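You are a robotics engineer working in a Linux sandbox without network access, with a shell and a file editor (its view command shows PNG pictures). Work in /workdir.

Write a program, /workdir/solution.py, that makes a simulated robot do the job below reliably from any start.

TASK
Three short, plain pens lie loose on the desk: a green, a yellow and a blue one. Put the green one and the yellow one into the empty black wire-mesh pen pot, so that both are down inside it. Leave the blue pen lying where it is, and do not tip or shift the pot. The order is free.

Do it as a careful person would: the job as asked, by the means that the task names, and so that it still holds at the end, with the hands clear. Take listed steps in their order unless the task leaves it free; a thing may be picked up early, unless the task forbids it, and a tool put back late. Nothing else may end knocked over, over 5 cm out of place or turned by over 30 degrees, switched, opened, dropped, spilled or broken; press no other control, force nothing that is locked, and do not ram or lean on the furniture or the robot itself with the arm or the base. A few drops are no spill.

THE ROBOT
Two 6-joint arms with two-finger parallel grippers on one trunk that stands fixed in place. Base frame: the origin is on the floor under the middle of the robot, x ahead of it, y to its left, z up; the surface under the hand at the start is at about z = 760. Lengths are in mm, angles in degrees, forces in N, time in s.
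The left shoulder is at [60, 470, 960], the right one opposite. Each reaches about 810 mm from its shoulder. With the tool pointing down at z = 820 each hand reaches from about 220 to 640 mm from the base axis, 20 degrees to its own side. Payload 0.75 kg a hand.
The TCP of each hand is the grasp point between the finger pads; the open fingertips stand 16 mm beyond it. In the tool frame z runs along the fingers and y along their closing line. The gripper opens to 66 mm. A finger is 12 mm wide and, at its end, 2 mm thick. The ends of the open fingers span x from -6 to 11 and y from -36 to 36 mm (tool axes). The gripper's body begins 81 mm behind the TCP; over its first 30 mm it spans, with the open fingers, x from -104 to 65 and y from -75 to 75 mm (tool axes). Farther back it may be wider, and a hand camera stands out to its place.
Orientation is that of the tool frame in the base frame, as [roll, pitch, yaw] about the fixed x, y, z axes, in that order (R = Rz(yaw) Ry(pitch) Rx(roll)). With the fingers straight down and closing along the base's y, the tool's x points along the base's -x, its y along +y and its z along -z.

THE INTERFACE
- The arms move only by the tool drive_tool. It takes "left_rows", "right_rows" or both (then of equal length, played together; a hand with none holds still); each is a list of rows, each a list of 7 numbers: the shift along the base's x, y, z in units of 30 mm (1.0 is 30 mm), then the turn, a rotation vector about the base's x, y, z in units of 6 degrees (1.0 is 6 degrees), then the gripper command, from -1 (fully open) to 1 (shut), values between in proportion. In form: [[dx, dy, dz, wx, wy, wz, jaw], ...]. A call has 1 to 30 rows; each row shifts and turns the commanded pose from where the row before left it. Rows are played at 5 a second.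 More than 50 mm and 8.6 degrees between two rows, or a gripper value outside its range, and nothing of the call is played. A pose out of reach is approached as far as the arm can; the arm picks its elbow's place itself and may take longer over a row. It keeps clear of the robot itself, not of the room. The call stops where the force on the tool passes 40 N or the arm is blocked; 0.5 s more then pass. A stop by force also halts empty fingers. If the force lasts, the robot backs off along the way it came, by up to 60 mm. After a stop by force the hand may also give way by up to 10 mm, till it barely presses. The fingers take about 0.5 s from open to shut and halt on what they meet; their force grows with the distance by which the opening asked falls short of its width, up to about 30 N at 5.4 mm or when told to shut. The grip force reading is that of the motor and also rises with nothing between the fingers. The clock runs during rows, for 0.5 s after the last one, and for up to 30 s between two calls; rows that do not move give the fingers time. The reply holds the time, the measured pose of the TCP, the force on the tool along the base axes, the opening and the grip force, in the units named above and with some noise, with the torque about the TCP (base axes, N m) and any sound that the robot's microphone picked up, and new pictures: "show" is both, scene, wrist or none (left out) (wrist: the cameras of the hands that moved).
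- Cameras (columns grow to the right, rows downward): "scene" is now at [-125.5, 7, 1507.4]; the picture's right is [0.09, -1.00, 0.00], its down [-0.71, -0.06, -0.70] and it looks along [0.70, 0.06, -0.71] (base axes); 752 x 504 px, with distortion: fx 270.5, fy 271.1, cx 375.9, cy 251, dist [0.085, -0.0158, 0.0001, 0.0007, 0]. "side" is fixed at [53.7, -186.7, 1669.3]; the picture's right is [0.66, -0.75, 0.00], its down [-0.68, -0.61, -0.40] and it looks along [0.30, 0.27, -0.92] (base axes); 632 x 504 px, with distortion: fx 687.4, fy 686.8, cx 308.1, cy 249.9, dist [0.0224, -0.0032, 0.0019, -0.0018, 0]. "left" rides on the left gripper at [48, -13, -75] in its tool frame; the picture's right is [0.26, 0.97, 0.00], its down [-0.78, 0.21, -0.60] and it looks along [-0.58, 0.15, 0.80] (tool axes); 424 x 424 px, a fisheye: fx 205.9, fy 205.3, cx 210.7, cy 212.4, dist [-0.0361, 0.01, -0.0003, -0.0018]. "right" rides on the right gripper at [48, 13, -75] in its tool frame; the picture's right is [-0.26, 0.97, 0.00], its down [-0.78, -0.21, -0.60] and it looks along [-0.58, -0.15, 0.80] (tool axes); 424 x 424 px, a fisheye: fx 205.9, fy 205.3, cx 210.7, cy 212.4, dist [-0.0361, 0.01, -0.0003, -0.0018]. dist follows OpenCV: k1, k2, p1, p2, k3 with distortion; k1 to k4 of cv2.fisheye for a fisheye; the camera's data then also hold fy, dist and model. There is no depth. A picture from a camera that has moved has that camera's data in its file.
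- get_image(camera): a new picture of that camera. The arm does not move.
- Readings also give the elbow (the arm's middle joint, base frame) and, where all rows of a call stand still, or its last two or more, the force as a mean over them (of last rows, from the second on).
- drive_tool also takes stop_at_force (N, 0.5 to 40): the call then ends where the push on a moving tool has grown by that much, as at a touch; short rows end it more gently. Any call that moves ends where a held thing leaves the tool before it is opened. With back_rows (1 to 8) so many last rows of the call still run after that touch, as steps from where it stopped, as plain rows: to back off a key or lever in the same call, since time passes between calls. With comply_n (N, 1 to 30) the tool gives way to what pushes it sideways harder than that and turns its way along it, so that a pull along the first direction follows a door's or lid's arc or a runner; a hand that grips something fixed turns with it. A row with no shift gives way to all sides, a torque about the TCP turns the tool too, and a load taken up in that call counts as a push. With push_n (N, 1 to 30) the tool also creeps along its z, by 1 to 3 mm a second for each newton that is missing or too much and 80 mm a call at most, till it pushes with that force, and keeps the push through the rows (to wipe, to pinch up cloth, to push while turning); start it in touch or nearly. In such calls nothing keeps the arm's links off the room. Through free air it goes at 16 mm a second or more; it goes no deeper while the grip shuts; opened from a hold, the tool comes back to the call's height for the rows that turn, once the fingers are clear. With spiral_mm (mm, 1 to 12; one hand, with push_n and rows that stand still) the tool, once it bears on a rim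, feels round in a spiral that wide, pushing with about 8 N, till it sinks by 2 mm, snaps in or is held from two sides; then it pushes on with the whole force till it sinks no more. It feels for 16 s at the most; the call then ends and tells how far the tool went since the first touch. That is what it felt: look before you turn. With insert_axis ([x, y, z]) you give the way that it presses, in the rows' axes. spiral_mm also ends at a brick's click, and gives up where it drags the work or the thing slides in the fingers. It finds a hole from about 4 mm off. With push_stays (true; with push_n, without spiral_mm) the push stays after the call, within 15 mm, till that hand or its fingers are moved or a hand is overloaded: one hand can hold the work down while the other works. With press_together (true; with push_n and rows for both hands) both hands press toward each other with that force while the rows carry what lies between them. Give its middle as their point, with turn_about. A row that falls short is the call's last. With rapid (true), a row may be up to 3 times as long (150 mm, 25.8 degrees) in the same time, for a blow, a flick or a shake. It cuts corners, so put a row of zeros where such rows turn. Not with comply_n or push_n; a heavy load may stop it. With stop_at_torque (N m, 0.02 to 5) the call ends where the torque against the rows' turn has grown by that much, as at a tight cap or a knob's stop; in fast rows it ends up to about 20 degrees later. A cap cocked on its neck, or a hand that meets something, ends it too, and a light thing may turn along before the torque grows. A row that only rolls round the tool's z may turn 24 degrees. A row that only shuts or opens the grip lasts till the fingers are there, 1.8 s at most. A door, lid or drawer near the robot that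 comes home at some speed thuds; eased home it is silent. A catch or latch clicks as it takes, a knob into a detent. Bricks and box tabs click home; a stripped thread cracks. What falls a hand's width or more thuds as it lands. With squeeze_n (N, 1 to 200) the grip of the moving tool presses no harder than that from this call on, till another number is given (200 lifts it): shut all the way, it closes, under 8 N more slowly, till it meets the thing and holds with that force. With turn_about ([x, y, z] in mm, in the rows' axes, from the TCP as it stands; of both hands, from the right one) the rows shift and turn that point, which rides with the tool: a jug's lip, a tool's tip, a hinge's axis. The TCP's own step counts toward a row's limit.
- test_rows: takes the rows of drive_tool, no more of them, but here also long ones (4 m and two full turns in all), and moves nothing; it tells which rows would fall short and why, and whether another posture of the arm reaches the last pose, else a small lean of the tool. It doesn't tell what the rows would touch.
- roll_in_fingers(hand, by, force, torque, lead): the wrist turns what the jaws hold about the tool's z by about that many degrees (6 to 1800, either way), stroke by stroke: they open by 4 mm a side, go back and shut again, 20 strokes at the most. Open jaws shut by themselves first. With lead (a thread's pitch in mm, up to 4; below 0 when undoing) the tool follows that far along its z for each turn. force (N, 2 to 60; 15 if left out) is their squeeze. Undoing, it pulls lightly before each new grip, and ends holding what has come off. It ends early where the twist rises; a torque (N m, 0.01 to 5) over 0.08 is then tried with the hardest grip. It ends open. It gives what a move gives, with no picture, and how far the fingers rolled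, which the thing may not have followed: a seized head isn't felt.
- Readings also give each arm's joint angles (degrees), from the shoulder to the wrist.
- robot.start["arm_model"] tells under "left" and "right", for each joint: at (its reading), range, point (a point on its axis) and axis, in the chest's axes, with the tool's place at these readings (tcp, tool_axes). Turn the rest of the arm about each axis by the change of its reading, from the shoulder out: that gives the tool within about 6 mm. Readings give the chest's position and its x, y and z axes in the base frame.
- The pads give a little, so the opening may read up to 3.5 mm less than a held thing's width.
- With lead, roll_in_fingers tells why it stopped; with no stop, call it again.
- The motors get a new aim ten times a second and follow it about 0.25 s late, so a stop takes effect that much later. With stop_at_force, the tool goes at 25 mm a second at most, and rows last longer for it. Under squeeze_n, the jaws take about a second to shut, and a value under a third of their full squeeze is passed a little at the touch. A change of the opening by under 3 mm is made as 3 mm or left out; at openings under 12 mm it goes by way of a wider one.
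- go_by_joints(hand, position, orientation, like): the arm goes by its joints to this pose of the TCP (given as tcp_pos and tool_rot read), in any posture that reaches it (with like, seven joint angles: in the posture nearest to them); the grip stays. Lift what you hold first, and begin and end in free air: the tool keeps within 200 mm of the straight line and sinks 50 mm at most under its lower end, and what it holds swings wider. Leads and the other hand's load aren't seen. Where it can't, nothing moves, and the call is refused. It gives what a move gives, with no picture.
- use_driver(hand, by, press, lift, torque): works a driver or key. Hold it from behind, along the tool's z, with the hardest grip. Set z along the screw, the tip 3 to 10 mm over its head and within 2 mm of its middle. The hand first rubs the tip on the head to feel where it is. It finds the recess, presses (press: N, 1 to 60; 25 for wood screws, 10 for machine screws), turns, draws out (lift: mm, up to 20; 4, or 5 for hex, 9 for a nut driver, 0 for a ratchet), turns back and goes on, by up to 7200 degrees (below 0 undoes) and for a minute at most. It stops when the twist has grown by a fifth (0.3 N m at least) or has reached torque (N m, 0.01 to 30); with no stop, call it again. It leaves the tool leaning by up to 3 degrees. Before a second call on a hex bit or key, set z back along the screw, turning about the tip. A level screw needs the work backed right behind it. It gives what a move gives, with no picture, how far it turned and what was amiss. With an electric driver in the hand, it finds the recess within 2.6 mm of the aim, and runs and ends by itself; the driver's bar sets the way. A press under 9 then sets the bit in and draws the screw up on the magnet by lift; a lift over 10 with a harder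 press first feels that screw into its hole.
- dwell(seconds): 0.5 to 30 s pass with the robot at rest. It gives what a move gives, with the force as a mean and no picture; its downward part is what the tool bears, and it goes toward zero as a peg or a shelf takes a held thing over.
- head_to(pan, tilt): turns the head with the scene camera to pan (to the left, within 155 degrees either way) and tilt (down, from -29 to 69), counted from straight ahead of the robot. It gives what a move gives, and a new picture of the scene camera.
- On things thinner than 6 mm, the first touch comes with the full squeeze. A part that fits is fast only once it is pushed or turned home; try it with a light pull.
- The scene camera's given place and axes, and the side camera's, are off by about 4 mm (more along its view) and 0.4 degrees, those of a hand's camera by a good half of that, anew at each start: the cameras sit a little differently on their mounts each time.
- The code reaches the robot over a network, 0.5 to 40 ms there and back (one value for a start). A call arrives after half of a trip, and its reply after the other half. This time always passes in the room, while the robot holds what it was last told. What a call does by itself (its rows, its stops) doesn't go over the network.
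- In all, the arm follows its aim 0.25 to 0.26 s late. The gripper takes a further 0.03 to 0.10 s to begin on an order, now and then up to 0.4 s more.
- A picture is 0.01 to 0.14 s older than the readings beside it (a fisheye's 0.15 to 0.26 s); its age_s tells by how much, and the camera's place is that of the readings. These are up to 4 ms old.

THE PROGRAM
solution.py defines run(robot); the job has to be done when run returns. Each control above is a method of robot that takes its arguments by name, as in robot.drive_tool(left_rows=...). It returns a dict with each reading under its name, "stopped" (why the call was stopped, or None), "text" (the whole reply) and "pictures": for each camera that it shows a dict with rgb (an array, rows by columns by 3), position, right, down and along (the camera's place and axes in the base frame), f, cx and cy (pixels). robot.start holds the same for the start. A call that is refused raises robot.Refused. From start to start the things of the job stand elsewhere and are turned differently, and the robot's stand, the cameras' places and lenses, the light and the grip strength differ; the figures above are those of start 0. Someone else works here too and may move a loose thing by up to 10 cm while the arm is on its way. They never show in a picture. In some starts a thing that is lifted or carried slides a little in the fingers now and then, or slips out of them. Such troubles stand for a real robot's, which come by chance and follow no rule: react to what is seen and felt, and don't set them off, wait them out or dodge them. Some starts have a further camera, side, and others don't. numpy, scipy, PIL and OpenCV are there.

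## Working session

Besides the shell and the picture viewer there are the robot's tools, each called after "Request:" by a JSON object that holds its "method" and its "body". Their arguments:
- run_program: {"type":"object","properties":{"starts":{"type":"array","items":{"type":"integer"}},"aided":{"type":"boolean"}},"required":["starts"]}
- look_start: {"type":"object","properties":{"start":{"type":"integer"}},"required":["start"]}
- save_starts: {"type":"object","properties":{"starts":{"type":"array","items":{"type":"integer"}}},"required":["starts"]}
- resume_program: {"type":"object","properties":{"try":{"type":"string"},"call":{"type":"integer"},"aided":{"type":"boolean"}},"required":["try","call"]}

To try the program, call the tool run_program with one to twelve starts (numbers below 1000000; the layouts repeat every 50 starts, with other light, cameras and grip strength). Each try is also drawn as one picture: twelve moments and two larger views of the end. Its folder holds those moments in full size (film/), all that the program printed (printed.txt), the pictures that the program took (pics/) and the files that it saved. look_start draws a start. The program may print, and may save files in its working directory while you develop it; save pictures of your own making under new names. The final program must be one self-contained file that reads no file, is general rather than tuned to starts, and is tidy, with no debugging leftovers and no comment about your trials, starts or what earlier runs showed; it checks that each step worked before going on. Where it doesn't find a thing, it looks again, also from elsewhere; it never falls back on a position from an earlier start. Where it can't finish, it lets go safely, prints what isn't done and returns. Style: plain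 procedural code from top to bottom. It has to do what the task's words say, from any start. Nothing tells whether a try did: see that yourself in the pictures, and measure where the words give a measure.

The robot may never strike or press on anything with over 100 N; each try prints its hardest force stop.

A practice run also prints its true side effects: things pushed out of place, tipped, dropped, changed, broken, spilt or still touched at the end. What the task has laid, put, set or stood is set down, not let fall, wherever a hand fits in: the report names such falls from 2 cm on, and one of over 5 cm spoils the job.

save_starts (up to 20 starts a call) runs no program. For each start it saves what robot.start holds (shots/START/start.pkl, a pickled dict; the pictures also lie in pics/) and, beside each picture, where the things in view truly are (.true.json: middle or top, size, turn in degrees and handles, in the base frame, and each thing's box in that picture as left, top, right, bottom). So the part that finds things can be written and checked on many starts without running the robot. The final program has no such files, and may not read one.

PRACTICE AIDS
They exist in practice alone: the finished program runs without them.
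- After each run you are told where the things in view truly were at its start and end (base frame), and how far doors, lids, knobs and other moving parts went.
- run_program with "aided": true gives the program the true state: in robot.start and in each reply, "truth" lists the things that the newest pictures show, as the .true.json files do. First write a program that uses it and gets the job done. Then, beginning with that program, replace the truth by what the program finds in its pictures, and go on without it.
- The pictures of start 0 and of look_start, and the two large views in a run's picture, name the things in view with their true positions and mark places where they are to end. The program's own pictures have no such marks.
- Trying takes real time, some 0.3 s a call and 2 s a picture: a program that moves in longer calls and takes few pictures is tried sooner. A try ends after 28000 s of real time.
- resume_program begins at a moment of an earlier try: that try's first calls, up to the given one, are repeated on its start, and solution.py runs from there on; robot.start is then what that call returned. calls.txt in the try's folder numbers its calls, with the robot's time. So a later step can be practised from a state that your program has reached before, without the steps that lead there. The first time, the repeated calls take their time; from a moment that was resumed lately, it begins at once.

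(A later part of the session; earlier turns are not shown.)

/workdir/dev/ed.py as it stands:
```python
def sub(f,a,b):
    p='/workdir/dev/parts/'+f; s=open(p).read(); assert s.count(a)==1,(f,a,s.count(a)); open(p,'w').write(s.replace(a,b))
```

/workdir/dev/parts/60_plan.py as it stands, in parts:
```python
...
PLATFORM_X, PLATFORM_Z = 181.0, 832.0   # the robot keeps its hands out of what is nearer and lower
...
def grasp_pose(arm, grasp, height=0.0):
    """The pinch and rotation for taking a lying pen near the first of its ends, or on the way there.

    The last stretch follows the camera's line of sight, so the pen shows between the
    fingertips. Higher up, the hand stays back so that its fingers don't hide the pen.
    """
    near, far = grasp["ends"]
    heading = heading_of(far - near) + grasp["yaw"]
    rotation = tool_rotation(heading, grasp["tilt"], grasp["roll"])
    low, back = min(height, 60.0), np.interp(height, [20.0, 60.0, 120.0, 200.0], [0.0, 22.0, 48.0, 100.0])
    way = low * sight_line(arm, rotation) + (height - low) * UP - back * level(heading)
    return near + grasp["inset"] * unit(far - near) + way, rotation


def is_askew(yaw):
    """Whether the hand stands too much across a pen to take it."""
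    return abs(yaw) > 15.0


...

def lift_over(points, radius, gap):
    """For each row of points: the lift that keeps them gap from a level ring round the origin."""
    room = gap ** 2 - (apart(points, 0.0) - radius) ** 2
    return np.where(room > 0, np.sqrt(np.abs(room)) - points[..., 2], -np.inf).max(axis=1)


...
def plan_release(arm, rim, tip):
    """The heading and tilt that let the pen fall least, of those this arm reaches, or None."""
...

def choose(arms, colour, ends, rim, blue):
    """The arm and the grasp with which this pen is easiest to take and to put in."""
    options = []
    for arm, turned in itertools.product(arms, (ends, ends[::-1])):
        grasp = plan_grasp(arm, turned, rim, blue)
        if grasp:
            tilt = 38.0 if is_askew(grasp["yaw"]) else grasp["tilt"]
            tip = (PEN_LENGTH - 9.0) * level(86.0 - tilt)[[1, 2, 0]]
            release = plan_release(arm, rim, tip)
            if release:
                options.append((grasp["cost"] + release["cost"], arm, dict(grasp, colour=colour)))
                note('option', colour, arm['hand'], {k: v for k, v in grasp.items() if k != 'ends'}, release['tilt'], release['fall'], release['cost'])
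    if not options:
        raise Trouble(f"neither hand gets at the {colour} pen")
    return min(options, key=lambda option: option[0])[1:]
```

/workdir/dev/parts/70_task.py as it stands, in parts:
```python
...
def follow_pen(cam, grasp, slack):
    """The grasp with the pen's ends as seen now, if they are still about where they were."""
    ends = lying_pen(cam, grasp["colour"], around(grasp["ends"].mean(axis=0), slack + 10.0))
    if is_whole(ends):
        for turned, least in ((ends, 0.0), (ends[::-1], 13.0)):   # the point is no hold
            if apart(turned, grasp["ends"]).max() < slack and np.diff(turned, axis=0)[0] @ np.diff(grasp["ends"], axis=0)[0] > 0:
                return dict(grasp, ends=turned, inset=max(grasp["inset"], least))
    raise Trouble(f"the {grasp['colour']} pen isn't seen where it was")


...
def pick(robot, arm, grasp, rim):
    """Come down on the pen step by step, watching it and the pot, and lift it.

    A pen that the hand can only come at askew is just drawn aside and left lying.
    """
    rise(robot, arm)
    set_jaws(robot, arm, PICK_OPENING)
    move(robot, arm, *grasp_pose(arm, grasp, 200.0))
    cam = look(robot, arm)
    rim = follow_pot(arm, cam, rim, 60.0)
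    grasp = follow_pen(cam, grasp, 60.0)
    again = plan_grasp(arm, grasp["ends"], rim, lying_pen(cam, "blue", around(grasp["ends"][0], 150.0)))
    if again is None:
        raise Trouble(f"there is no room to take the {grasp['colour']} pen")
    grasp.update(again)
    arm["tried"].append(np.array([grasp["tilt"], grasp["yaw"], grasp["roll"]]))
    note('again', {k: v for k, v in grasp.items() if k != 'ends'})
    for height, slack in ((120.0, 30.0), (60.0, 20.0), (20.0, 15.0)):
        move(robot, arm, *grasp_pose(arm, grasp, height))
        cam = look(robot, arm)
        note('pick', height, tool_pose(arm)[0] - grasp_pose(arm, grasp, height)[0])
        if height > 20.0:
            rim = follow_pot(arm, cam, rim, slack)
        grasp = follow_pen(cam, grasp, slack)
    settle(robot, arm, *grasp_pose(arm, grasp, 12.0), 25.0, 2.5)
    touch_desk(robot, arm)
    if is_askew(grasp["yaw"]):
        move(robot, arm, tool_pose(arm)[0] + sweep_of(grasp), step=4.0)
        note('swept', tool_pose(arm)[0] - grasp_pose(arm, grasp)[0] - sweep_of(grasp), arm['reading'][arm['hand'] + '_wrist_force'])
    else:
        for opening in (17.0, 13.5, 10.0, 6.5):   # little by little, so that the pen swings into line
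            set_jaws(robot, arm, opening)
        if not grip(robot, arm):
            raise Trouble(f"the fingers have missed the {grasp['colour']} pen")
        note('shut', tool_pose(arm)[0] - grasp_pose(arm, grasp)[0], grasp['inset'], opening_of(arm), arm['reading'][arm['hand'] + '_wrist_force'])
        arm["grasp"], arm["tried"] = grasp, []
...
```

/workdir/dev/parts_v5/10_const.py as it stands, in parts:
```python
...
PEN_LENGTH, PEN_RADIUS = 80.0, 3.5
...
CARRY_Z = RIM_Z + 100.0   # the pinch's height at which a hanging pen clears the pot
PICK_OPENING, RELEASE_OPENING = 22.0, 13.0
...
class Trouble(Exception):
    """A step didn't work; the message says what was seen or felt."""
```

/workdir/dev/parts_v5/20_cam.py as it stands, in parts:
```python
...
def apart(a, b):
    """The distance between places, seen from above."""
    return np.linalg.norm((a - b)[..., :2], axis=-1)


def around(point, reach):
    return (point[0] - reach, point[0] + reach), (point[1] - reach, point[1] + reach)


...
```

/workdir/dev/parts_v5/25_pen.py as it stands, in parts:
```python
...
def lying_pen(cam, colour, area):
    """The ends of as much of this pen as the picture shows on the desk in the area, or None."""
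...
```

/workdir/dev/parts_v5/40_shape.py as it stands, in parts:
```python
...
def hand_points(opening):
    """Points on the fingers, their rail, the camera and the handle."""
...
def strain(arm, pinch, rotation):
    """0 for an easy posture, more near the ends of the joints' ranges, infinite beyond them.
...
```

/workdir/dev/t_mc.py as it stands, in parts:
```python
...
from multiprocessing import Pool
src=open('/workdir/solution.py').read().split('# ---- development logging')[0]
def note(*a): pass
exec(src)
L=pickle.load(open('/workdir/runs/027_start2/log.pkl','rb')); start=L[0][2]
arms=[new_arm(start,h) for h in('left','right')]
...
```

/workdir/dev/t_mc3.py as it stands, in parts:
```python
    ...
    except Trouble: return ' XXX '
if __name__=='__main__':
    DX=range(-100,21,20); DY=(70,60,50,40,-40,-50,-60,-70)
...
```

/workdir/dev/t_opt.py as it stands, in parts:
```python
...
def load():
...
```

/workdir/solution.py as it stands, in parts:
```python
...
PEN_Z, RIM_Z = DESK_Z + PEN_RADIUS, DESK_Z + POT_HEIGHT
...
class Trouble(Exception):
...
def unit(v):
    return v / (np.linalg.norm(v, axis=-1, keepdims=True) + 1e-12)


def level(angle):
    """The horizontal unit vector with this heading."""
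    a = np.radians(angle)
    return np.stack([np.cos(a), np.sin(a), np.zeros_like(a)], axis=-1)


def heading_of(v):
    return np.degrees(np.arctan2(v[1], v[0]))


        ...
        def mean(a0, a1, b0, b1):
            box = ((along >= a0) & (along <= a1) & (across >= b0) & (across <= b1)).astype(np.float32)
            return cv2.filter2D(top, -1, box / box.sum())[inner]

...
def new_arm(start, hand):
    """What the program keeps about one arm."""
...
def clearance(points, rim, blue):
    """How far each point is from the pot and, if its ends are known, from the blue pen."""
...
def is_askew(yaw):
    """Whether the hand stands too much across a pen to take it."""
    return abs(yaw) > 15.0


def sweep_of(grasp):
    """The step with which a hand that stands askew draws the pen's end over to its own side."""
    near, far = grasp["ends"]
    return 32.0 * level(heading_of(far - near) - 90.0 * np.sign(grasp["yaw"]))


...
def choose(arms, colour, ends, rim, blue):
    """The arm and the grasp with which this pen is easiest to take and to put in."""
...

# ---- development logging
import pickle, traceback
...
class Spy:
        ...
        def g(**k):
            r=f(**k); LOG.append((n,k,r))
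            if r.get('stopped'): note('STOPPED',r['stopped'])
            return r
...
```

```bash
cd /workdir && cat > dev/t_seq.py <<'EOF'
import sys,pickle,numpy as np,itertools
from multiprocessing import Pool
src=open('/workdir/solution.py').read().split('# ---- development logging')[0]
for a,b in zip(sys.argv[2::2],sys.argv[3::2]):
    assert a in src,a; src=src.replace(a,b)
def note(*a): pass
exec(src)
L=pickle.load(open('/workdir/runs/027_start2/log.pkl','rb')); start=L[0][2]
arms=[new_arm(start,h) for h in('left','right')]
pen=lambda x,y,a: np.array([x,y,PEN_Z])+np.array([-38,38])[:,None]*level(a)
def seq(e,rim,blue):
    out=[]
    for k in range(6):
        try: arm,g=choose(arms,'green',e,rim,blue)
        except Trouble: return out+['XXX']
        out.append('%d/%d/%d g%d'%(g['tilt'],g['yaw'],g['roll'],min(g['gap'],99)))
        if not is_askew(g['yaw']): return out
        near,far=g['ends']; sw=sweep_of(g); p=near+g['inset']*unit(far-near)+sw*(1-9/np.linalg.norm(sw))
        e=np.array([far+76*unit(p-far),far])
    return out+['LOOP']
def lay(a):
    px,oy,dx,dy=a; rim=np.array([px+dx,oy+dy,RIM_Z]); blue=pen(px,oy+220,-20.)
    e=pen(px,oy+120,-20.) if dy>0 else pen(px,oy-120,20.)
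    return seq(e,rim,blue)
def case(i):
    r=np.random.default_rng(i)
    while True:
        oy=r.choice([-50,0,50]); px=r.choice([400,450])
        rim=np.array([r.uniform(318,453),oy+r.uniform(-70,70),RIM_Z])
        blue=pen(px,oy+220,-20.)
        c=rim+r.uniform(45,170)*level(r.uniform(0,360))
        e=pen(c[0],c[1],r.uniform(0,360))
        pts=np.linspace(*e,17)
        if clearance(pts,rim,blue).min()>4.5 and 230<pts[:,0].min() and pts[:,0].max()<px+90: return e,rim,blue
def rnd(i): return seq(*case(i))
if __name__=='__main__':
  with Pool() as p:
    if sys.argv[1]=='lay':
        A=[(px,oy,dx,dy) for px,oy in ((400,-50),(450,0),(450,50)) for dy in (58,45,-45,-58) for dx in (-85,-62,-40,-20)]
        for a,o in zip(A,p.map(lay,A)): print(a,' -> '.join(o))
    else:
        O=p.map(rnd,range(int(sys.argv[1])))
        import collections
        print(collections.Counter((o[-1] if o[-1] in('XXX','LOOP') else 'ok',len(o)) for o in O))
        for i,o in enumerate(O):
            if o[-1] in('XXX','LOOP'):
                e,rim,blue=case(i); print(i,'pot',rim[:2].round(),'pen',e.mean(0)[:2].round(),round(heading_of(e[1]-e[0])%180),' -> '.join(o))
EOF
time python3 dev/t_seq.py lay "(6.0 if is_askew" "(10.0 if is_askew"; time python3 dev/t_seq.py 200 "(6.0 if is_askew" "(10.0 if is_askew"
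```

```text
(400, -50, -85, 58) 26/-50/-8 g16 -> 38/0/8 g12
(400, -50, -62, 58) 26/-50/-8 g14 -> 38/0/8 g20
(400, -50, -40, 58) 38/-10/-8 g7
(400, -50, -20, 58) 38/0/-8 g10
(400, -50, -85, 45) 20/-50/0 g13 -> 38/10/0 g20
(400, -50, -62, 45) 26/-40/0 g14 -> 38/10/0 g20
(400, -50, -40, 45) 38/-10/0 g14
(400, -50, -20, 45) 38/0/0 g16
(400, -50, -85, -45) 20/50/0 g13 -> 38/10/8 g53
(400, -50, -62, -45) 20/50/8 g19 -> 38/10/8 g55
(400, -50, -40, -45) 26/30/8 g17 -> 38/10/8 g42
(400, -50, -20, -45) 38/0/0 g16
(400, -50, -85, -58) 26/50/8 g16 -> 38/10/8 g40
(400, -50, -62, -58) 26/50/8 g14 -> 38/10/8 g42
(400, -50, -40, -58) 38/40/8 g14 -> 38/10/8 g34
(400, -50, -20, -58) 38/0/0 g3
(450, 0, -85, 58) 26/-50/-8 g16 -> 38/-10/0 g16
(450, 0, -62, 58) 26/-50/-8 g14 -> 38/-10/0 g16
(450, 0, -40, 58) 38/-30/-8 g13 -> 38/10/8 g14
(450, 0, -20, 58) 38/0/-8 g10
(450, 0, -85, 45) 20/-50/0 g13 -> 38/-10/0 g16
(450, 0, -62, 45) 26/-40/0 g14 -> 38/-10/0 g16
(450, 0, -40, 45) 38/-10/0 g14
(450, 0, -20, 45) 38/0/0 g16
(450, 0, -85, -45) 20/50/0 g13 -> 38/10/8 g53
(450, 0, -62, -45) 26/40/0 g14 -> 38/10/8 g53
(450, 0, -40, -45) 38/10/0 g14
(450, 0, -20, -45) 38/0/0 g16
(450, 0, -85, -58) 26/50/8 g16 -> 38/10/8 g40
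(450, 0, -62, -58) 26/50/8 g14 -> 38/10/8 g42
(450, 0, -40, -58) 38/30/8 g13 -> 38/10/8 g34
(450, 0, -20, -58) 38/0/8 g10
(450, 50, -85, 58) 26/-50/-8 g16 -> 38/-10/0 g16
(450, 50, -62, 58) 26/-50/-8 g14 -> 38/-10/0 g16
(450, 50, -40, 58) 38/-30/-8 g13 -> 38/-10/0 g17
(450, 50, -20, 58) 38/0/0 g3
(450, 50, -85, 45) 20/-50/0 g13 -> 38/-10/0 g16
(450, 50, -62, 45) 26/-40/0 g14 -> 38/-10/0 g16
(450, 50, -40, 45) 26/-30/-8 g17 -> 38/-10/0 g17
(450, 50, -20, 45) 38/0/0 g16
(450, 50, -85, -45) 20/50/0 g13 -> 38/10/8 g53
(450, 50, -62, -45) 26/40/0 g14 -> 38/10/8 g53
(450, 50, -40, -45) 38/10/0 g14
(450, 50, -20, -45) 38/0/0 g16
(450, 50, -85, -58) 26/50/8 g16 -> 38/10/8 g40
(450, 50, -62, -58) 26/50/8 g14 -> 38/10/8 g42
(450, 50, -40, -58) 38/30/8 g13 -> 38/-10/-8 g14
(450, 50, -20, -58) 38/0/8 g10
Counter({('ok', 1): 104, ('ok', 2): 42, ('ok', 3): 21, ('XXX', 1): 10, ('ok', 4): 10, ('LOOP', 7): 8, ('ok', 5): 4, ('ok', 6): 1})
10 pot [346.  96.] pen [283.  91.] 49 XXX
11 pot [385. -36.] pen [414.   3.] 154 XXX
13 pot [433.  94.] pen [502. 130.] 161 XXX
22 pot [ 431. -113.] pen [ 342. -184.] 18 12/-20/0 g15 -> 12/30/0 g18 -> 12/-20/0 g16 -> 12/30/0 g18 -> 12/-20/0 g17 -> 12/30/0 g19 -> LOOP
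28 pot [437.  37.] pen [484.  52.] 119 XXX
37 pot [ 407. -110.] pen [352.  10.] 162 12/20/0 g25 -> 12/-20/8 g19 -> 12/20/0 g25 -> 12/-20/8 g19 -> 12/20/0 g25 -> 12/-20/8 g19 -> LOOP
56 pot [367.  12.] pen [443.  27.] 34 XXX
74 pot [388. -25.] pen [270. -76.] 9 XXX
80 pot [357. -33.] pen [278. -53.] 30 XXX
88 pot [413.  26.] pen [344. -85.] 44 12/-20/0 g24 -> 12/-40/0 g15 -> 12/40/0 g25 -> 12/-40/0 g15 -> 12/40/0 g25 -> 12/-40/0 g15 -> LOOP
120 pot [368.  17.] pen [491.  43.] 170 XXX
124 pot [424. 116.] pen [347.   1.] 158 12/20/0 g21 -> 12/-20/0 g16 -> 12/20/0 g21 -> 12/-20/0 g16 -> 12/20/0 g21 -> 12/-20/0 g16 -> LOOP
141 pot [358. -45.] pen [ 345. -187.] 145 12/40/0 g17 -> 12/40/0 g20 -> 12/-40/0 g21 -> 12/40/0 g20 -> 12/-40/0 g21 -> 12/40/0 g20 -> LOOP
142 pot [333. -29.] pen [ 354. -193.] 147 12/20/0 g28 -> 12/20/0 g20 -> 12/-20/0 g19 -> 12/20/0 g20 -> 12/-20/0 g19 -> 12/20/0 g20 -> LOOP
159 pot [396.  31.] pen [477.  26.] 138 XXX
190 pot [334. -16.] pen [366. 151.] 147 12/20/0 g34 -> 20/-20/0 g17 -> 12/20/0 g34 -> 20/-20/0 g17 -> 12/20/0 g34 -> 20/-20/0 g17 -> LOOP
192 pot [400. -19.] pen [455. -32.] 54 XXX
194 pot [435.  17.] pen [332.  40.] 164 12/-20/0 g15 -> 12/30/0 g16 -> 12/-20/0 g14 -> 12/30/0 g16 -> 12/-20/0 g13 -> 12/30/0 g15 -> LOOP
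real	0m36.741s
user	1m11.673s
sys	0m0.584s

real	2m20.171s
user	4m19.323s
sys	0m2.338s
```

```bash
cd /workdir && python3 - <<'EOF'
p='dev/parts/60_plan.py'; s=open(p).read()
a=s.index('def is_askew'); b=s.index('def lift_over')
s=s[:a]+'''def turned(ends, turn):
    """Where a pen lies once its first end is drawn round by this angle. The other end stays."""
    near, far = ends
    return np.array([far + apart(near, far) * level(heading_of(near - far) + turn), far])


def sweep_of(grasp):
    """The step along the desk with which the open fingers turn a pen, their play included."""
    near, far = grasp["ends"]
    step = (turned(grasp["ends"], grasp["turn"])[0] - near) * (1.0 - grasp["inset"] / apart(near, far))
    return step + 7.0 * unit(step)


def risk_of(arm, grasp, rim, blue):
    """A cost for how near a grasp comes to other things and to the joints' ends; infinite if too near."""
    ends, body = grasp["ends"], hand_points(PICK_OPENING)
    pinch, rotation = grasp_pose(arm, grasp)
    way = [grasp_pose(arm, grasp, height)[0] for height in (200.0, 90.0, 60.0, 40.0, 20.0, -6.0)]
    if grasp["turn"]:
        way += [pinch + part * sweep_of(grasp) for part in (0.5, 1.0)]
        moved = np.vstack([np.linspace(*turned(ends, part * grasp["turn"]), 8)[:5] for part in (0.5, 1.0)])
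    else:   # the pen swings into line as the fingers shut
        moved = pinch + np.linspace(25.0, 70.0, 4)[:, None] * level(heading_of(ends[1] - ends[0]) + grasp["yaw"])
    points = np.array(way)[1:, None] + rotation.apply(body)
    as_read = np.array(way)[1:, None] + (arm["lean"].inv() * rotation).apply(body)
    doubt = 0.05 * np.linalg.norm(body, axis=1)   # the tool's lean is known only roughly
    gap = min(*(np.min(clearance(part, rim, blue) - doubt) for part in points),
              as_read[as_read[..., 2] < PLATFORM_Z, 0].min() - PLATFORM_X,
              clearance(moved, rim, blue).min() - PEN_RADIUS if grasp["turn"] or grasp["yaw"] else np.inf)
    grasp["gap"] = gap
    if gap < 3.0:
        return np.inf
    beyond = points[4:, :, 0].max() - ends[:, 0].max()   # the desk's far side is crowded
    worst = max(strain(arm, place, rotation) for place in (*way[:2], *way[5:], np.r_[way[-1][:2], CARRY_Z]))
    return max(18.0 - gap, 0.0) ** 2 / 8 + max(beyond - 40.0, 0.0) / 6 + worst


def plan_grasp(arm, ends, turn, rim, blue):
    """The least awkward way to take a pen by its first end or, with a turn, to draw that end round."""
    best = None
    yaws = sorted(np.arange(-50.0, 51.0, 10.0), key=abs)[:None if turn else 3]
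    for tilt, yaw, roll in itertools.product((38.0, 32.0, 26.0, 20.0, 12.0), yaws, (0.0, -8.0, 8.0)):
        across = max(abs(yaw), abs(yaw - turn))
        wedge = np.sin(np.radians(across)) / np.tan(np.radians(73.0 - tilt))   # a sloping finger rides on the pen
        cost = (4.0 + abs(turn) / 10 if turn else 0.6 * (38.0 - tilt)) + 20.0 * wedge ** 2 + (roll / 4) ** 2
        cost += sum(max(4.0 - np.linalg.norm(other - [tilt, yaw, roll]) / 4, 0.0) for other in arm["tried"])
        if across > 50.0 or (best and cost >= best["cost"]):
            continue
        grasp = {"ends": ends, "turn": turn, "tilt": tilt, "yaw": yaw, "roll": roll,
                 "inset": 11.0 + abs(yaw) / 4 if turn else 9.0}
        cost += risk_of(arm, grasp, rim, blue)
        if cost < (best["cost"] if best else np.inf):
            best = dict(grasp, cost=cost)
    return best


'''+s[b:]
a=s.index('def choose')
s=s[:a]+'''def best_take(arms, ends, rim, blue):
    """The cost, arm and grasp with which a pen is easiest to take and to put in."""
    best = (np.inf, None, None)
    for arm, way in itertools.product(arms, (ends, ends[::-1])):
        grasp = plan_grasp(arm, way, 0.0, rim, blue)
        if grasp and grasp["cost"] < best[0]:
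            tip = (PEN_LENGTH - grasp["inset"]) * level(86.0 - grasp["tilt"])[[1, 2, 0]]
            release = plan_release(arm, rim, tip)
            if release and grasp["cost"] + release["cost"] < best[0]:
                best = (grasp["cost"] + release["cost"], arm, grasp)
    return best


def choose(arms, colour, ends, rim, blue):
    """The arm and the grasp to begin with. A pen that lies awkwardly is first turned on the desk."""
    best = best_take(arms, ends, rim, blue)
    note('take', colour, best[0], best[1] and best[1]['hand'], best[2] and {k: v for k, v in best[2].items() if k != 'ends'})
    for turn, way, arm in itertools.product((25.0, -25.0, 50.0, -50.0), (ends, ends[::-1]), arms):
        grasp = plan_grasp(arm, way, turn, rim, blue) if best[0] > 20.0 else None
        if grasp and grasp["cost"] < best[0]:
            cost = grasp["cost"] + best_take(arms, turned(way, turn), rim, blue)[0]
            if cost < best[0]:
                best = (cost, arm, grasp)
                note('sweep', colour, cost, arm['hand'], {k: v for k, v in grasp.items() if k != 'ends'})
    if best[0] == np.inf:
        raise Trouble(f"neither hand gets at the {colour} pen")
    return best[1], dict(best[2], colour=colour)
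'''
open(p,'w').write(s)
exec(open('dev/ed.py').read())
sub('70_task.py','''    again = plan_grasp(arm, grasp["ends"], rim, lying_pen(cam, "blue", around(grasp["ends"][0], 150.0)))
''','''    blue = lying_pen(cam, "blue", around(grasp["ends"][0], 150.0))
    again = plan_grasp(arm, grasp["ends"], grasp["turn"], rim, blue)
''')
sub('70_task.py','''    if is_askew(grasp["yaw"]):
''','''    if grasp["turn"]:
''')
sub('70_task.py','''    """Come down on the pen step by step, watching it and the pot, and lift it.

    A pen that the hand can only come at askew is just drawn aside and left lying.
    """
''','''    """Come down on the pen step by step, watching it and the pot; then lift it, or only turn it."""
''')
sub('70_task.py','''        for turned, least in ((ends, 0.0), (ends[::-1], 13.0)):   # the point is no hold
            if apart(turned, grasp["ends"]).max() < slack and np.diff(turned, axis=0)[0] @ np.diff(grasp["ends"], axis=0)[0] > 0:
                return dict(grasp, ends=turned, inset=max(grasp["inset"], least))
''','''        near, far = grasp["ends"]
        for way, least in ((ends, 0.0), (ends[::-1], 13.0)):   # the point is no hold
            if apart(way, grasp["ends"]).max() < slack and (way[1] - way[0]) @ (far - near) > 0:
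                return dict(grasp, ends=way, inset=max(grasp["inset"], least))
''')
s=open('dev/t_seq.py').read()
s=s.replace("out.append('%d/%d/%d g%d'%(g['tilt'],g['yaw'],g['roll'],min(g['gap'],99)))","out.append('%s%d/%d/%d g%d c%d'%('T%d:'%g['turn'] if g['turn'] else '',g['tilt'],g['yaw'],g['roll'],min(g['gap'],99),g['cost']))")
s=s.replace("if not is_askew(g['yaw']): return out","if not g['turn']: return out")
a=s.index("        near,far=g['ends']"); b=s.index("    return out+['LOOP']")
s=s[:a]+"        e=turned(g['ends'],g['turn'])\n"+s[b:]
open('dev/t_seq.py','w').write(s)
EOF
sh dev/build.sh; time python3 dev/t_seq.py lay; time python3 dev/t_seq.py 200
```

```text
(400, -50, -85, 58) T-25:26/-50/-8 g16 c21 -> 38/0/8 g15 c11
(400, -50, -62, 58) T-25:26/-50/-8 g14 c22 -> 38/10/0 g12 c9
(400, -50, -40, 58) 38/-10/-8 g7 c26
(400, -50, -20, 58) 38/0/-8 g10 c11
(400, -50, -85, 45) T-25:20/-50/0 g13 c15 -> 38/10/0 g20 c6
(400, -50, -62, 45) T-25:26/-40/0 g14 c15 -> 38/10/8 g18 c5
(400, -50, -40, 45) 38/-10/0 g14 c3
(400, -50, -20, 45) 38/0/0 g16 c0
(400, -50, -85, -45) T50:20/50/0 g13 c20 -> 38/0/0 g86 c0
(400, -50, -62, -45) T50:26/40/0 g14 c20 -> 38/0/0 g79 c0
(400, -50, -40, -45) T50:26/30/8 g17 c18 -> 38/0/0 g71 c0
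(400, -50, -20, -45) 38/0/0 g16 c1
(400, -50, -85, -58) T50:32/50/0 g18 c25 -> 38/0/0 g73 c0
(400, -50, -62, -58) T50:32/40/8 g15 c26 -> 38/0/0 g67 c0
(400, -50, -40, -58) T50:32/30/8 g8 c31 -> 38/0/0 g59 c0
(400, -50, -20, -58) 38/0/0 g3 c25
(450, 0, -85, 58) T-25:26/-50/-8 g16 c21 -> 38/-10/0 g15 c4
(450, 0, -62, 58) T-25:26/-50/-8 g14 c22 -> 38/-10/0 g15 c4
(450, 0, -40, 58) T-25:38/-30/-8 g13 c25 -> 38/-10/0 g15 c4
(450, 0, -20, 58) 38/0/-8 g10 c16
(450, 0, -85, 45) T-25:20/-50/0 g13 c15 -> 38/-10/0 g15 c4
(450, 0, -62, 45) T-25:26/-40/0 g14 c14 -> 38/-10/0 g15 c4
(450, 0, -40, 45) 38/-10/0 g14 c6
(450, 0, -20, 45) 38/0/0 g16 c0
(450, 0, -85, -45) T25:20/50/0 g13 c15 -> 38/10/0 g48 c4
(450, 0, -62, -45) T50:26/40/0 g14 c17 -> 38/0/0 g79 c0
(450, 0, -40, -45) 38/10/0 g14 c6
(450, 0, -20, -45) 38/0/0 g16 c0
(450, 0, -85, -58) T25:26/50/8 g16 c21 -> 38/10/0 g35 c4
(450, 0, -62, -58) T50:32/40/8 g15 c26 -> 38/0/0 g67 c0
(450, 0, -40, -58) T50:38/30/8 g13 c27 -> 38/0/0 g59 c0
(450, 0, -20, -58) 38/0/8 g10 c16
(450, 50, -85, 58) T-25:26/-50/-8 g16 c21 -> 38/-10/0 g15 c2
(450, 50, -62, 58) T-25:26/-50/-8 g14 c22 -> 38/-10/0 g15 c2
(450, 50, -40, 58) T-25:38/-30/-8 g13 c23 -> 38/-10/0 g15 c2
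(450, 50, -20, 58) 38/0/0 g3 c25
(450, 50, -85, 45) T-25:20/-50/0 g13 c15 -> 38/-10/0 g15 c2
(450, 50, -62, 45) T-25:26/-40/0 g14 c15 -> 38/-10/0 g15 c2
(450, 50, -40, 45) T-25:26/-30/-8 g17 c14 -> 38/-10/0 g15 c2
(450, 50, -20, 45) 38/0/0 g16 c1
(450, 50, -85, -45) T50:20/50/0 g13 c20 -> 38/0/0 g86 c0
(450, 50, -62, -45) T50:26/40/0 g14 c17 -> 38/0/0 g79 c0
(450, 50, -40, -45) 38/10/0 g14 c4
(450, 50, -20, -45) 38/0/0 g16 c0
(450, 50, -85, -58) T50:32/50/0 g18 c25 -> 38/0/0 g73 c0
(450, 50, -62, -58) T50:32/40/8 g15 c26 -> 38/0/0 g67 c0
(450, 50, -40, -58) T50:38/30/8 g13 c30 -> 38/0/0 g59 c0
(450, 50, -20, -58) 38/0/8 g10 c13
Counter({('ok', 1): 104, ('ok', 2): 88, ('XXX', 1): 7, ('ok', 3): 1})
10 pot [346.  96.] pen [283.  91.] 49 XXX
11 pot [385. -36.] pen [414.   3.] 154 XXX
13 pot [433.  94.] pen [502. 130.] 161 XXX
28 pot [437.  37.] pen [484.  52.] 119 XXX
74 pot [388. -25.] pen [270. -76.] 9 XXX
120 pot [368.  17.] pen [491.  43.] 170 XXX
192 pot [400. -19.] pen [455. -32.] 54 XXX
real	1m31.157s
user	2m57.876s
sys	0m0.839s

real	6m44.221s
user	13m6.855s
sys	0m4.907s
```

Request:
{"method": "run_program", "body": {"starts": [302,402,205,117,167,213,263,255], "aided": true}}

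```text
start 302: the program ran to its end; ended at 390 s after 202 calls; force stops 0; side effects: none; picture: runs/032_start302/film.png
truly, at the start (base frame, mm): green mini pen middle [450.0, -120.0, 763.0], turned -70.0 degrees; pen pot middle [387.0, 57.0, 809.0], turned 92.0 degrees; yellow mini pen middle [450.0, 120.0, 763.0], turned -110.0 degrees; blue mini pen middle [450.0, 220.0, 763.0], turned -110.0 degrees; floral pocket mirror middle [591.0, -145.0, 765.0], turned -130.0 degrees; cream note card middle [590.0, 190.0, 761.0], turned -90.0 degrees; paste brush middle [373.0, 400.0, 765.0], turned -90.0 degrees; lemon print bag clip lever middle [627.0, -268.0, 781.0], turned to -0.0 degrees (shut 0.0, open 20.0); order pad middle [635.0, 40.0, 764.0], turned -86.0 degrees; ink pad lid middle [584.0, 380.0, 775.0], turned to -0.0 degrees (shut 0.0, open 178.0); paper flower middle [640.0, 285.0, 760.0], turned -80.0 degrees; ink pad middle [584.0, 380.0, 767.0], turned -90.0 degrees
truly, at the end (base frame, mm): green mini pen middle [387.0, 56.0, 783.0], turned 153.0 degrees; pen pot middle [387.0, 57.0, 809.0], turned 92.0 degrees; yellow mini pen middle [380.0, 51.0, 786.0], turned 119.0 degrees; paste brush middle [373.0, 400.0, 765.0], turned -90.0 degrees; blue mini pen middle [450.0, 220.0, 763.0], turned -110.0 degrees; ink pad lid middle [584.0, 380.0, 775.0], turned to -0.0 degrees (shut 0.0, open 178.0); ink pad middle [584.0, 380.0, 767.0], turned -90.0 degrees; lemon print bag clip lever middle [627.0, -268.0, 781.0], turned to -0.0 degrees (shut 0.0, open 20.0); rubber stamp middle [600.0, 490.0, 799.0], turned -90.0 degrees; cream note card middle [590.0, 190.0, 761.0], turned -90.0 degrees; grey floral bag clip lever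 middle [620.0, -232.0, 781.0], turned to -0.0 degrees (shut 0.0, open 20.0); paper flower middle [640.0, 285.0, 760.0], turned -80.0 degrees; lilac crystal pen middle [655.0, -352.0, 774.0], turned 85.0 degrees; floral pocket mirror middle [591.0, -145.0, 765.0], turned -130.0 degrees; white pencil middle [675.0, -363.0, 774.0], turned 83.0 degrees; teal highlighter middle [679.0, -320.0, 776.0], turned 82.0 degrees
truly, parts that move: lemon print bag clip lever turns from 0 (shut) to 20 (open) degrees: -0 at the start, -0 to -0 on the way, -0 at the end; ink pad lid turns from 0 (shut) to 178 (open) degrees: -0 at the start, -0 to -0 on the way, -0 at the end; correction tape supply reel turns from 0 (shut) to 360 (open) degrees: -0 at the start, -0 to -0 on the way, -0 at the end; grey floral bag clip lever turns from 0 (shut) to 20 (open) degrees: -0 at the start, -0 to -0 on the way, -0 at the end; top left drawer cabinet drawer slides from 0 (shut) to 315 (open) mm: 0 at the start, 0 to 0 on the way, 0 at the end
Looking again: the left arm stopped: stopped in row 5 (left hand): the held thing left the tool; the commanded pose is now the measured one.
Done: the green and the yellow pen are in the pot.

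start 402: the program ran to its end; ended at 264 s after 137 calls; force stops 0; side effects: none; picture: runs/032_start402/film.png
truly, at the start (base frame, mm): green mini pen middle [450.0, -120.0, 763.0], turned -70.0 degrees; pen pot middle [387.0, 57.0, 809.0], turned 92.0 degrees; yellow mini pen middle [450.0, 120.0, 763.0], turned -110.0 degrees; blue mini pen middle [450.0, 220.0, 763.0], turned -110.0 degrees; paste brush middle [373.0, 400.0, 765.0], turned -90.0 degrees; cream note card middle [590.0, 190.0, 761.0], turned -90.0 degrees
truly, at the end (base frame, mm): green mini pen middle [389.0, 55.0, 785.0], turned -173.0 degrees; pen pot middle [387.0, 57.0, 809.0], turned 92.0 degrees; yellow mini pen middle [380.0, 55.0, 785.0], turned 145.0 degrees; paste brush middle [373.0, 400.0, 765.0], turned -90.0 degrees; blue mini pen middle [450.0, 220.0, 763.0], turned -110.0 degrees; ink pad lid middle [584.0, 380.0, 775.0], turned to -0.0 degrees (shut 0.0, open 178.0); ink pad middle [584.0, 380.0, 767.0], turned -90.0 degrees; rubber stamp middle [600.0, 490.0, 799.0], turned -90.0 degrees; cream note card middle [590.0, 190.0, 761.0], turned -90.0 degrees; lemon print bag clip lever middle [627.0, -268.0, 781.0], turned to -0.0 degrees (shut 0.0, open 20.0); grey floral bag clip lever middle [620.0, -232.0, 781.0], turned to -0.0 degrees (shut 0.0, open 20.0); lemon print bag clip middle [630.0, -267.0, 775.0], turned -69.0 degrees; grey floral bag clip middle [622.0, -230.0, 775.0], turned -55.0 degrees; paper flower middle [640.0, 285.0, 760.0], turned -80.0 degrees; lilac crystal pen middle [655.0, -352.0, 774.0], turned 85.0 degrees; floral pocket mirror middle [591.0, -145.0, 765.0], turned -130.0 degrees
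truly, parts that move: ink pad lid turns from 0 (shut) to 178 (open) degrees: -0 at the start, -0 to -0 on the way, -0 at the end; lemon print bag clip lever turns from 0 (shut) to 20 (open) degrees: -0 at the start, -0 to -0 on the way, -0 at the end; grey floral bag clip lever turns from 0 (shut) to 20 (open) degrees: -0 at the start, -0 to -0 on the way, -0 at the end; correction tape supply reel turns from 0 (shut) to 360 (open) degrees: -0 at the start, -0 to -0 on the way, -0 at the end; top left drawer cabinet drawer slides from 0 (shut) to 315 (open) mm: 0 at the start, 0 to 0 on the way, 0 at the end
Done: the green and the yellow pen are in the pot.

start 205: the program ran to its end; ended at 257 s after 134 calls; force stops 0; side effects: none; picture: runs/032_start205/film.png
truly, at the start (base frame, mm): green mini pen middle [450.0, -70.0, 763.0], turned -70.0 degrees; pen pot middle [399.0, 99.0, 809.0], turned 75.0 degrees; yellow mini pen middle [450.0, 170.0, 763.0], turned -110.0 degrees; blue mini pen middle [450.0, 270.0, 763.0], turned -110.0 degrees; cream note card middle [590.0, 240.0, 761.0], turned -90.0 degrees; paste brush middle [373.0, 450.0, 765.0], turned -90.0 degrees; floral pocket mirror middle [591.0, -95.0, 765.0], turned -130.0 degrees; grey floral bag clip lever middle [620.0, -182.0, 781.0], turned to -0.0 degrees (shut 0.0, open 20.0); grey floral bag clip middle [622.0, -180.0, 775.0], turned -55.0 degrees; lemon print bag clip lever middle [627.0, -218.0, 781.0], turned to -0.0 degrees (shut 0.0, open 20.0); lemon print bag clip middle [630.0, -217.0, 775.0], turned -69.0 degrees; ink pad lid middle [584.0, 430.0, 775.0], turned to -0.0 degrees (shut 0.0, open 178.0); order pad middle [635.0, 90.0, 764.0],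 turned -86.0 degrees; paper flower middle [640.0, 335.0, 760.0], turned -80.0 degrees; ink pad middle [584.0, 430.0, 767.0], turned -90.0 degrees; green note card middle [690.0, 240.0, 761.0], turned -90.0 degrees
truly, at the end (base frame, mm): green mini pen middle [400.0, 98.0, 784.0], turned 135.0 degrees; pen pot middle [399.0, 99.0, 809.0], turned 75.0 degrees; yellow mini pen middle [403.0, 105.0, 787.0], turned -108.0 degrees; paste brush middle [373.0, 450.0, 765.0], turned -90.0 degrees; blue mini pen middle [450.0, 270.0, 763.0], turned -110.0 degrees; ink pad lid middle [584.0, 430.0, 775.0], turned to -0.0 degrees (shut 0.0, open 178.0); ink pad middle [584.0, 430.0, 767.0], turned -90.0 degrees; cream note card middle [590.0, 240.0, 761.0], turned -90.0 degrees; long marker cap middle [621.0, -318.0, 775.0], turned 83.0 degrees; paper flower middle [640.0, 335.0, 760.0], turned -80.0 degrees; lemon print bag clip lever middle [627.0, -218.0, 781.0], turned to -0.0 degrees (shut 0.0, open 20.0); lemon print bag clip middle [630.0, -217.0, 775.0], turned -69.0 degrees; grey floral bag clip lever middle [620.0, -182.0, 781.0], turned to -0.0 degrees (shut 0.0, open 20.0); rubber stamp middle [600.0, 540.0, 799.0], turned -90.0 degrees; grey floral bag clip middle [622.0, -180.0, 775.0], turned -55.0 degrees; lilac crystal pen middle [655.0, -302.0, 774.0], turned 85.0 degrees
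truly, parts that move: grey floral bag clip lever turns from 0 (shut) to 20 (open) degrees: -0 at the start, -0 to -0 on the way, -0 at the end; lemon print bag clip lever turns from 0 (shut) to 20 (open) degrees: -0 at the start, -0 to -0 on the way, -0 at the end; ink pad lid turns from 0 (shut) to 178 (open) degrees: -0 at the start, -0 to -0 on the way, -0 at the end; top left drawer cabinet drawer slides from 0 (shut) to 315 (open) mm: 0 at the start, 0 to 0 on the way, 0 at the end
Done: the green and the yellow pen are in the pot.

start 117: the program ran to its end; ended at 256 s after 138 calls; force stops 0; side effects: none; picture: runs/032_start117/film.png
truly, at the start (base frame, mm): green mini pen middle [450.0, -70.0, 763.0], turned -70.0 degrees; pen pot middle [387.0, 5.0, 809.0], turned 21.0 degrees; yellow mini pen middle [450.0, 170.0, 763.0], turned -110.0 degrees; blue mini pen middle [450.0, 270.0, 763.0], turned -110.0 degrees; floral pocket mirror middle [591.0, -95.0, 765.0], turned -130.0 degrees; paste brush middle [373.0, 450.0, 765.0], turned -90.0 degrees; cream note card middle [590.0, 240.0, 761.0], turned -90.0 degrees; lemon print bag clip lever middle [627.0, -218.0, 781.0], turned to -0.0 degrees (shut 0.0, open 20.0); order pad middle [635.0, 90.0, 764.0], turned -86.0 degrees; yellow flower magnet middle [686.0, -176.0, 783.0], turned -90.0 degrees
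truly, at the end (base frame, mm): green mini pen middle [379.0, 8.0, 785.0], turned 139.0 degrees; pen pot middle [387.0, 5.0, 809.0], turned 21.0 degrees; yellow mini pen middle [389.0, 7.0, 784.0], turned 22.0 degrees; paste brush middle [373.0, 450.0, 765.0], turned -90.0 degrees; blue mini pen middle [450.0, 270.0, 763.0], turned -110.0 degrees; ink pad lid middle [584.0, 430.0, 775.0], turned to -0.0 degrees (shut 0.0, open 178.0); ink pad middle [584.0, 430.0, 767.0], turned -90.0 degrees; cream note card middle [590.0, 240.0, 761.0], turned -90.0 degrees; lemon print bag clip lever middle [627.0, -218.0, 781.0], turned to -0.0 degrees (shut 0.0, open 20.0); paper flower middle [640.0, 335.0, 760.0], turned -80.0 degrees; grey floral bag clip lever middle [620.0, -182.0, 781.0], turned to -0.0 degrees (shut 0.0, open 20.0); rubber stamp middle [600.0, 540.0, 799.0], turned -90.0 degrees; lilac crystal pen middle [655.0, -302.0, 774.0], turned 85.0 degrees; white pencil middle [675.0, -313.0, 774.0], turned 83.0 degrees; teal highlighter middle [679.0, -270.0, 776.0], turned 82.0 degrees; floral click pen middle [666.0, -256.0, 774.0], turned 85.0 degrees
truly, parts that move: lemon print bag clip lever turns from 0 (shut) to 20 (open) degrees: -0 at the start, -0 to -0 on the way, -0 at the end; ink pad lid turns from 0 (shut) to 178 (open) degrees: -0 at the start, -0 to -0 on the way, -0 at the end; correction tape supply reel turns from 0 (shut) to 360 (open) degrees: -0 at the start, -0 to -0 on the way, -0 at the end; grey floral bag clip lever turns from 0 (shut) to 20 (open) degrees: -0 at the start, -0 to -0 on the way, -0 at the end; top left drawer cabinet drawer slides from 0 (shut) to 315 (open) mm: 0 at the start, 0 to 0 on the way, 0 at the end
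Done: the green and the yellow pen are in the pot.

start 167: the program ran to its end; ended at 253 s after 137 calls; force stops 0; side effects: none; picture: runs/032_start167/film.png
truly, at the start (base frame, mm): green mini pen middle [450.0, -70.0, 763.0], turned -70.0 degrees; pen pot middle [387.0, 5.0, 809.0], turned 21.0 degrees; yellow mini pen middle [450.0, 170.0, 763.0], turned -110.0 degrees; blue mini pen middle [450.0, 270.0, 763.0], turned -110.0 degrees; floral pocket mirror middle [591.0, -95.0, 765.0], turned -130.0 degrees; cream note card middle [590.0, 240.0, 761.0], turned -90.0 degrees; lemon print bag clip lever middle [627.0, -218.0, 781.0], turned to -0.0 degrees (shut 0.0, open 20.0); paste brush middle [373.0, 450.0, 765.0], turned -90.0 degrees; order pad middle [635.0, 90.0, 764.0], turned -86.0 degrees
truly, at the end (base frame, mm): green mini pen middle [380.0, 13.0, 787.0], turned 123.0 degrees; pen pot middle [387.0, 5.0, 809.0], turned 21.0 degrees; yellow mini pen middle [387.0, 6.0, 785.0], turned 48.0 degrees; paste brush middle [373.0, 450.0, 765.0], turned -90.0 degrees; blue mini pen middle [450.0, 270.0, 763.0], turned -110.0 degrees; ink pad lid middle [584.0, 430.0, 775.0], turned to -0.0 degrees (shut 0.0, open 178.0); ink pad middle [584.0, 430.0, 767.0], turned -90.0 degrees; cream note card middle [590.0, 240.0, 761.0], turned -90.0 degrees; lemon print bag clip lever middle [627.0, -218.0, 781.0], turned to -0.0 degrees (shut 0.0, open 20.0); paper flower middle [640.0, 335.0, 760.0], turned -80.0 degrees; grey floral bag clip lever middle [620.0, -182.0, 781.0], turned to -0.0 degrees (shut 0.0, open 20.0); lilac crystal pen middle [655.0, -302.0, 774.0], turned 85.0 degrees; rubber stamp middle [600.0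, 540.0, 799.0], turned -90.0 degrees; white pencil middle [675.0, -313.0, 774.0], turned 83.0 degrees; teal highlighter middle [679.0, -270.0, 776.0], turned 82.0 degrees; floral click pen middle [666.0, -256.0, 774.0], turned 85.0 degrees
truly, parts that move: lemon print bag clip lever turns from 0 (shut) to 20 (open) degrees: -0 at the start, -0 to -0 on the way, -0 at the end; ink pad lid turns from 0 (shut) to 178 (open) degrees: -0 at the start, -0 to -0 on the way, -0 at the end; correction tape supply reel turns from 0 (shut) to 360 (open) degrees: -0 at the start, -0 to -0 on the way, -0 at the end; grey floral bag clip lever turns from 0 (shut) to 20 (open) degrees: -0 at the start, -0 to -0 on the way, -0 at the end; top left drawer cabinet drawer slides from 0 (shut) to 315 (open) mm: 0 at the start, 0 to 0 on the way, 0 at the end; correction tape takeup reel turns from 0 (shut) to 360 (open) degrees: -0 at the start, -0 to -0 on the way, -0 at the end
Done: the green and the yellow pen are in the pot.

start 213: the program ran to its end; ended at 259 s after 136 calls; force stops 0; side effects: none; picture: runs/032_start213/film.png
truly, at the start (base frame, mm): green mini pen middle [400.0, -170.0, 763.0], turned -70.0 degrees; pen pot middle [320.0, -90.0, 809.0], turned 48.0 degrees; yellow mini pen middle [400.0, 70.0, 763.0], turned -110.0 degrees; blue mini pen middle [400.0, 170.0, 763.0], turned -110.0 degrees; floral pocket mirror middle [541.0, -195.0, 765.0], turned -130.0 degrees; paste brush middle [323.0, 350.0, 765.0], turned -90.0 degrees; cream note card middle [540.0, 140.0, 761.0], turned -90.0 degrees; grey floral bag clip lever middle [570.0, -282.0, 781.0], turned to -0.0 degrees (shut 0.0, open 20.0)
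truly, at the end (base frame, mm): green mini pen middle [312.0, -83.0, 788.0], turned -32.0 degrees; pen pot middle [320.0, -90.0, 809.0], turned 48.0 degrees; yellow mini pen middle [318.0, -90.0, 785.0], turned 25.0 degrees; paste brush middle [323.0, 350.0, 765.0], turned -90.0 degrees; blue mini pen middle [400.0, 170.0, 763.0], turned -110.0 degrees; ink pad lid middle [534.0, 330.0, 775.0], turned to -0.0 degrees (shut 0.0, open 178.0); ink pad middle [534.0, 330.0, 767.0], turned -90.0 degrees; grey floral bag clip lever middle [570.0, -282.0, 781.0], turned to -0.0 degrees (shut 0.0, open 20.0); lemon print bag clip lever middle [577.0, -318.0, 781.0], turned to -0.0 degrees (shut 0.0, open 20.0); rubber stamp middle [550.0, 440.0, 799.0], turned -90.0 degrees; long marker cap middle [571.0, -418.0, 775.0], turned 83.0 degrees; floral pocket mirror middle [541.0, -195.0, 765.0], turned -130.0 degrees; lilac crystal pen middle [605.0, -402.0, 774.0], turned 85.0 degrees; paper flower middle [590.0, 235.0, 760.0], turned -80.0 degrees; cream note card middle [540.0, 140.0, 761.0], turned -90.0 degrees; teal highlighter middle [629.0, -370.0, 776.0], turned 82.0 degrees
truly, parts that move: grey floral bag clip lever turns from 0 (shut) to 20 (open) degrees: -0 at the start, -0 to -0 on the way, -0 at the end; ink pad lid turns from 0 (shut) to 178 (open) degrees: -0 at the start, -0 to -0 on the way, -0 at the end; lemon print bag clip lever turns from 0 (shut) to 20 (open) degrees: -0 at the start, -0 to -0 on the way, -0 at the end; correction tape supply reel turns from 0 (shut) to 360 (open) degrees: -0 at the start, -0 to -0 on the way, -0 at the end
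Done: the green and the yellow pen are in the pot.

start 263: the program ran to its end; ended at 254 s after 135 calls; force stops 0; side effects: none; picture: runs/032_start263/film.png
truly, at the start (base frame, mm): green mini pen middle [400.0, -170.0, 763.0], turned -70.0 degrees; pen pot middle [320.0, -90.0, 809.0], turned 48.0 degrees; yellow mini pen middle [400.0, 70.0, 763.0], turned -110.0 degrees; blue mini pen middle [400.0, 170.0, 763.0], turned -110.0 degrees; floral pocket mirror middle [541.0, -195.0, 765.0], turned -130.0 degrees; cream note card middle [540.0, 140.0, 761.0], turned -90.0 degrees; grey floral bag clip lever middle [569.0, -282.0, 781.0], turned to -0.0 degrees (shut 0.0, open 20.0); paste brush middle [323.0, 350.0, 765.0], turned -90.0 degrees; grey floral bag clip middle [571.0, -280.0, 775.0], turned -55.0 degrees; lemon print bag clip lever middle [577.0, -318.0, 781.0], turned to -0.0 degrees (shut 0.0, open 20.0); lemon print bag clip middle [580.0, -317.0, 775.0], turned -69.0 degrees; order pad middle [585.0, -10.0, 764.0], turned -86.0 degrees
truly, at the end (base frame, mm): green mini pen middle [312.0, -87.0, 785.0], turned 19.0 degrees; pen pot middle [320.0, -90.0, 809.0], turned 48.0 degrees; yellow mini pen middle [320.0, -90.0, 783.0], turned 38.0 degrees; paste brush middle [323.0, 350.0, 765.0], turned -90.0 degrees; blue mini pen middle [400.0, 170.0, 763.0], turned -110.0 degrees; ink pad lid middle [534.0, 330.0, 775.0], turned to -0.0 degrees (shut 0.0, open 178.0); ink pad middle [534.0, 330.0, 767.0], turned -90.0 degrees; grey floral bag clip lever middle [569.0, -282.0, 781.0], turned to -0.0 degrees (shut 0.0, open 20.0); rubber stamp middle [550.0, 440.0, 799.0], turned -90.0 degrees; lemon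 print bag clip lever middle [577.0, -318.0, 781.0], turned to -0.0 degrees (shut 0.0, open 20.0); grey floral bag clip middle [571.0, -280.0, 775.0], turned -55.0 degrees; lemon print bag clip middle [580.0, -317.0, 775.0], turned -69.0 degrees; long marker cap middle [571.0, -418.0, 775.0], turned 83.0 degrees; floral pocket mirror middle [541.0, -195.0, 765.0], turned -130.0 degrees; lilac crystal pen middle [605.0, -402.0, 774.0], turned 85.0 degrees; paper flower middle [590.0, 235.0, 760.0], turned -80.0 degrees
truly, parts that move: grey floral bag clip lever turns from 0 (shut) to 20 (open) degrees: -0 at the start, -0 to -0 on the way, -0 at the end; lemon print bag clip lever turns from 0 (shut) to 20 (open) degrees: -0 at the start, -0 to -0 on the way, -0 at the end; ink pad lid turns from 0 (shut) to 178 (open) degrees: -0 at the start, -0 to -0 on the way, -0 at the end; correction tape supply reel turns from 0 (shut) to 360 (open) degrees: -0 at the start, -0 to -0 on the way, -0 at the end
Done: the green and the yellow pen are in the pot.

start 255: the program ran to its end; ended at 254 s after 134 calls; force stops 0; side effects: none; picture: runs/032_start255/film.png
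truly, at the start (base frame, mm): green mini pen middle [450.0, -70.0, 763.0], turned -70.0 degrees; pen pot middle [399.0, 99.0, 809.0], turned 75.0 degrees; yellow mini pen middle [450.0, 170.0, 763.0], turned -110.0 degrees; blue mini pen middle [450.0, 270.0, 763.0], turned -110.0 degrees; floral pocket mirror middle [591.0, -95.0, 765.0], turned -130.0 degrees; cream note card middle [590.0, 240.0, 761.0], turned -90.0 degrees; lemon print bag clip lever middle [627.0, -218.0, 781.0], turned to -0.0 degrees (shut 0.0, open 20.0); paste brush middle [373.0, 450.0, 765.0], turned -90.0 degrees; order pad middle [635.0, 90.0, 764.0], turned -86.0 degrees; long marker cap middle [621.0, -318.0, 775.0], turned 83.0 degrees; pink flower magnet middle [688.0, -152.0, 783.0], turned -90.0 degrees; yellow flower magnet middle [686.0, -176.0, 783.0], turned -90.0 degrees; floral click pen middle [666.0, -256.0, 774.0], turned 85.0 degrees
truly, at the end (base frame, mm): green mini pen middle [408.0, 119.0, 803.0], turned 173.0 degrees; pen pot middle [399.0, 99.0, 809.0], turned 75.0 degrees; yellow mini pen middle [395.0, 97.0, 785.0], turned 41.0 degrees; paste brush middle [373.0, 450.0, 765.0], turned -90.0 degrees; blue mini pen middle [450.0, 270.0, 763.0], turned -110.0 degrees; ink pad lid middle [584.0, 430.0, 775.0], turned to -0.0 degrees (shut 0.0, open 178.0); ink pad middle [584.0, 430.0, 767.0], turned -90.0 degrees; cream note card middle [590.0, 240.0, 761.0], turned -90.0 degrees; long marker cap middle [621.0, -318.0, 775.0], turned 83.0 degrees; paper flower middle [640.0, 335.0, 760.0], turned -80.0 degrees; lemon print bag clip lever middle [627.0, -218.0, 781.0], turned to -0.0 degrees (shut 0.0, open 20.0); grey floral bag clip lever middle [620.0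, -182.0, 781.0], turned to -0.0 degrees (shut 0.0, open 20.0); rubber stamp middle [600.0, 540.0, 799.0], turned -90.0 degrees; lilac crystal pen middle [655.0, -302.0, 774.0], turned 85.0 degrees; white pencil middle [675.0, -313.0, 774.0], turned 83.0 degrees; teal highlighter middle [679.0, -270.0, 776.0], turned 82.0 degrees
truly, parts that move: lemon print bag clip lever turns from 0 (shut) to 20 (open) degrees: -0 at the start, -0 to -0 on the way, -0 at the end; ink pad lid turns from 0 (shut) to 178 (open) degrees: -0 at the start, -0 to -0 on the way, -0 at the end; grey floral bag clip lever turns from 0 (shut) to 20 (open) degrees: -0 at the start, -0 to -0 on the way, -0 at the end; correction tape supply reel turns from 0 (shut) to 360 (open) degrees: -0 at the start, -0 to -0 on the way, -0 at the end; top left drawer cabinet drawer slides from 0 (shut) to 315 (open) mm: 0 at the start, 0 to 0 on the way, 0 at the end
Done: the green and the yellow pen are in the pot.
```

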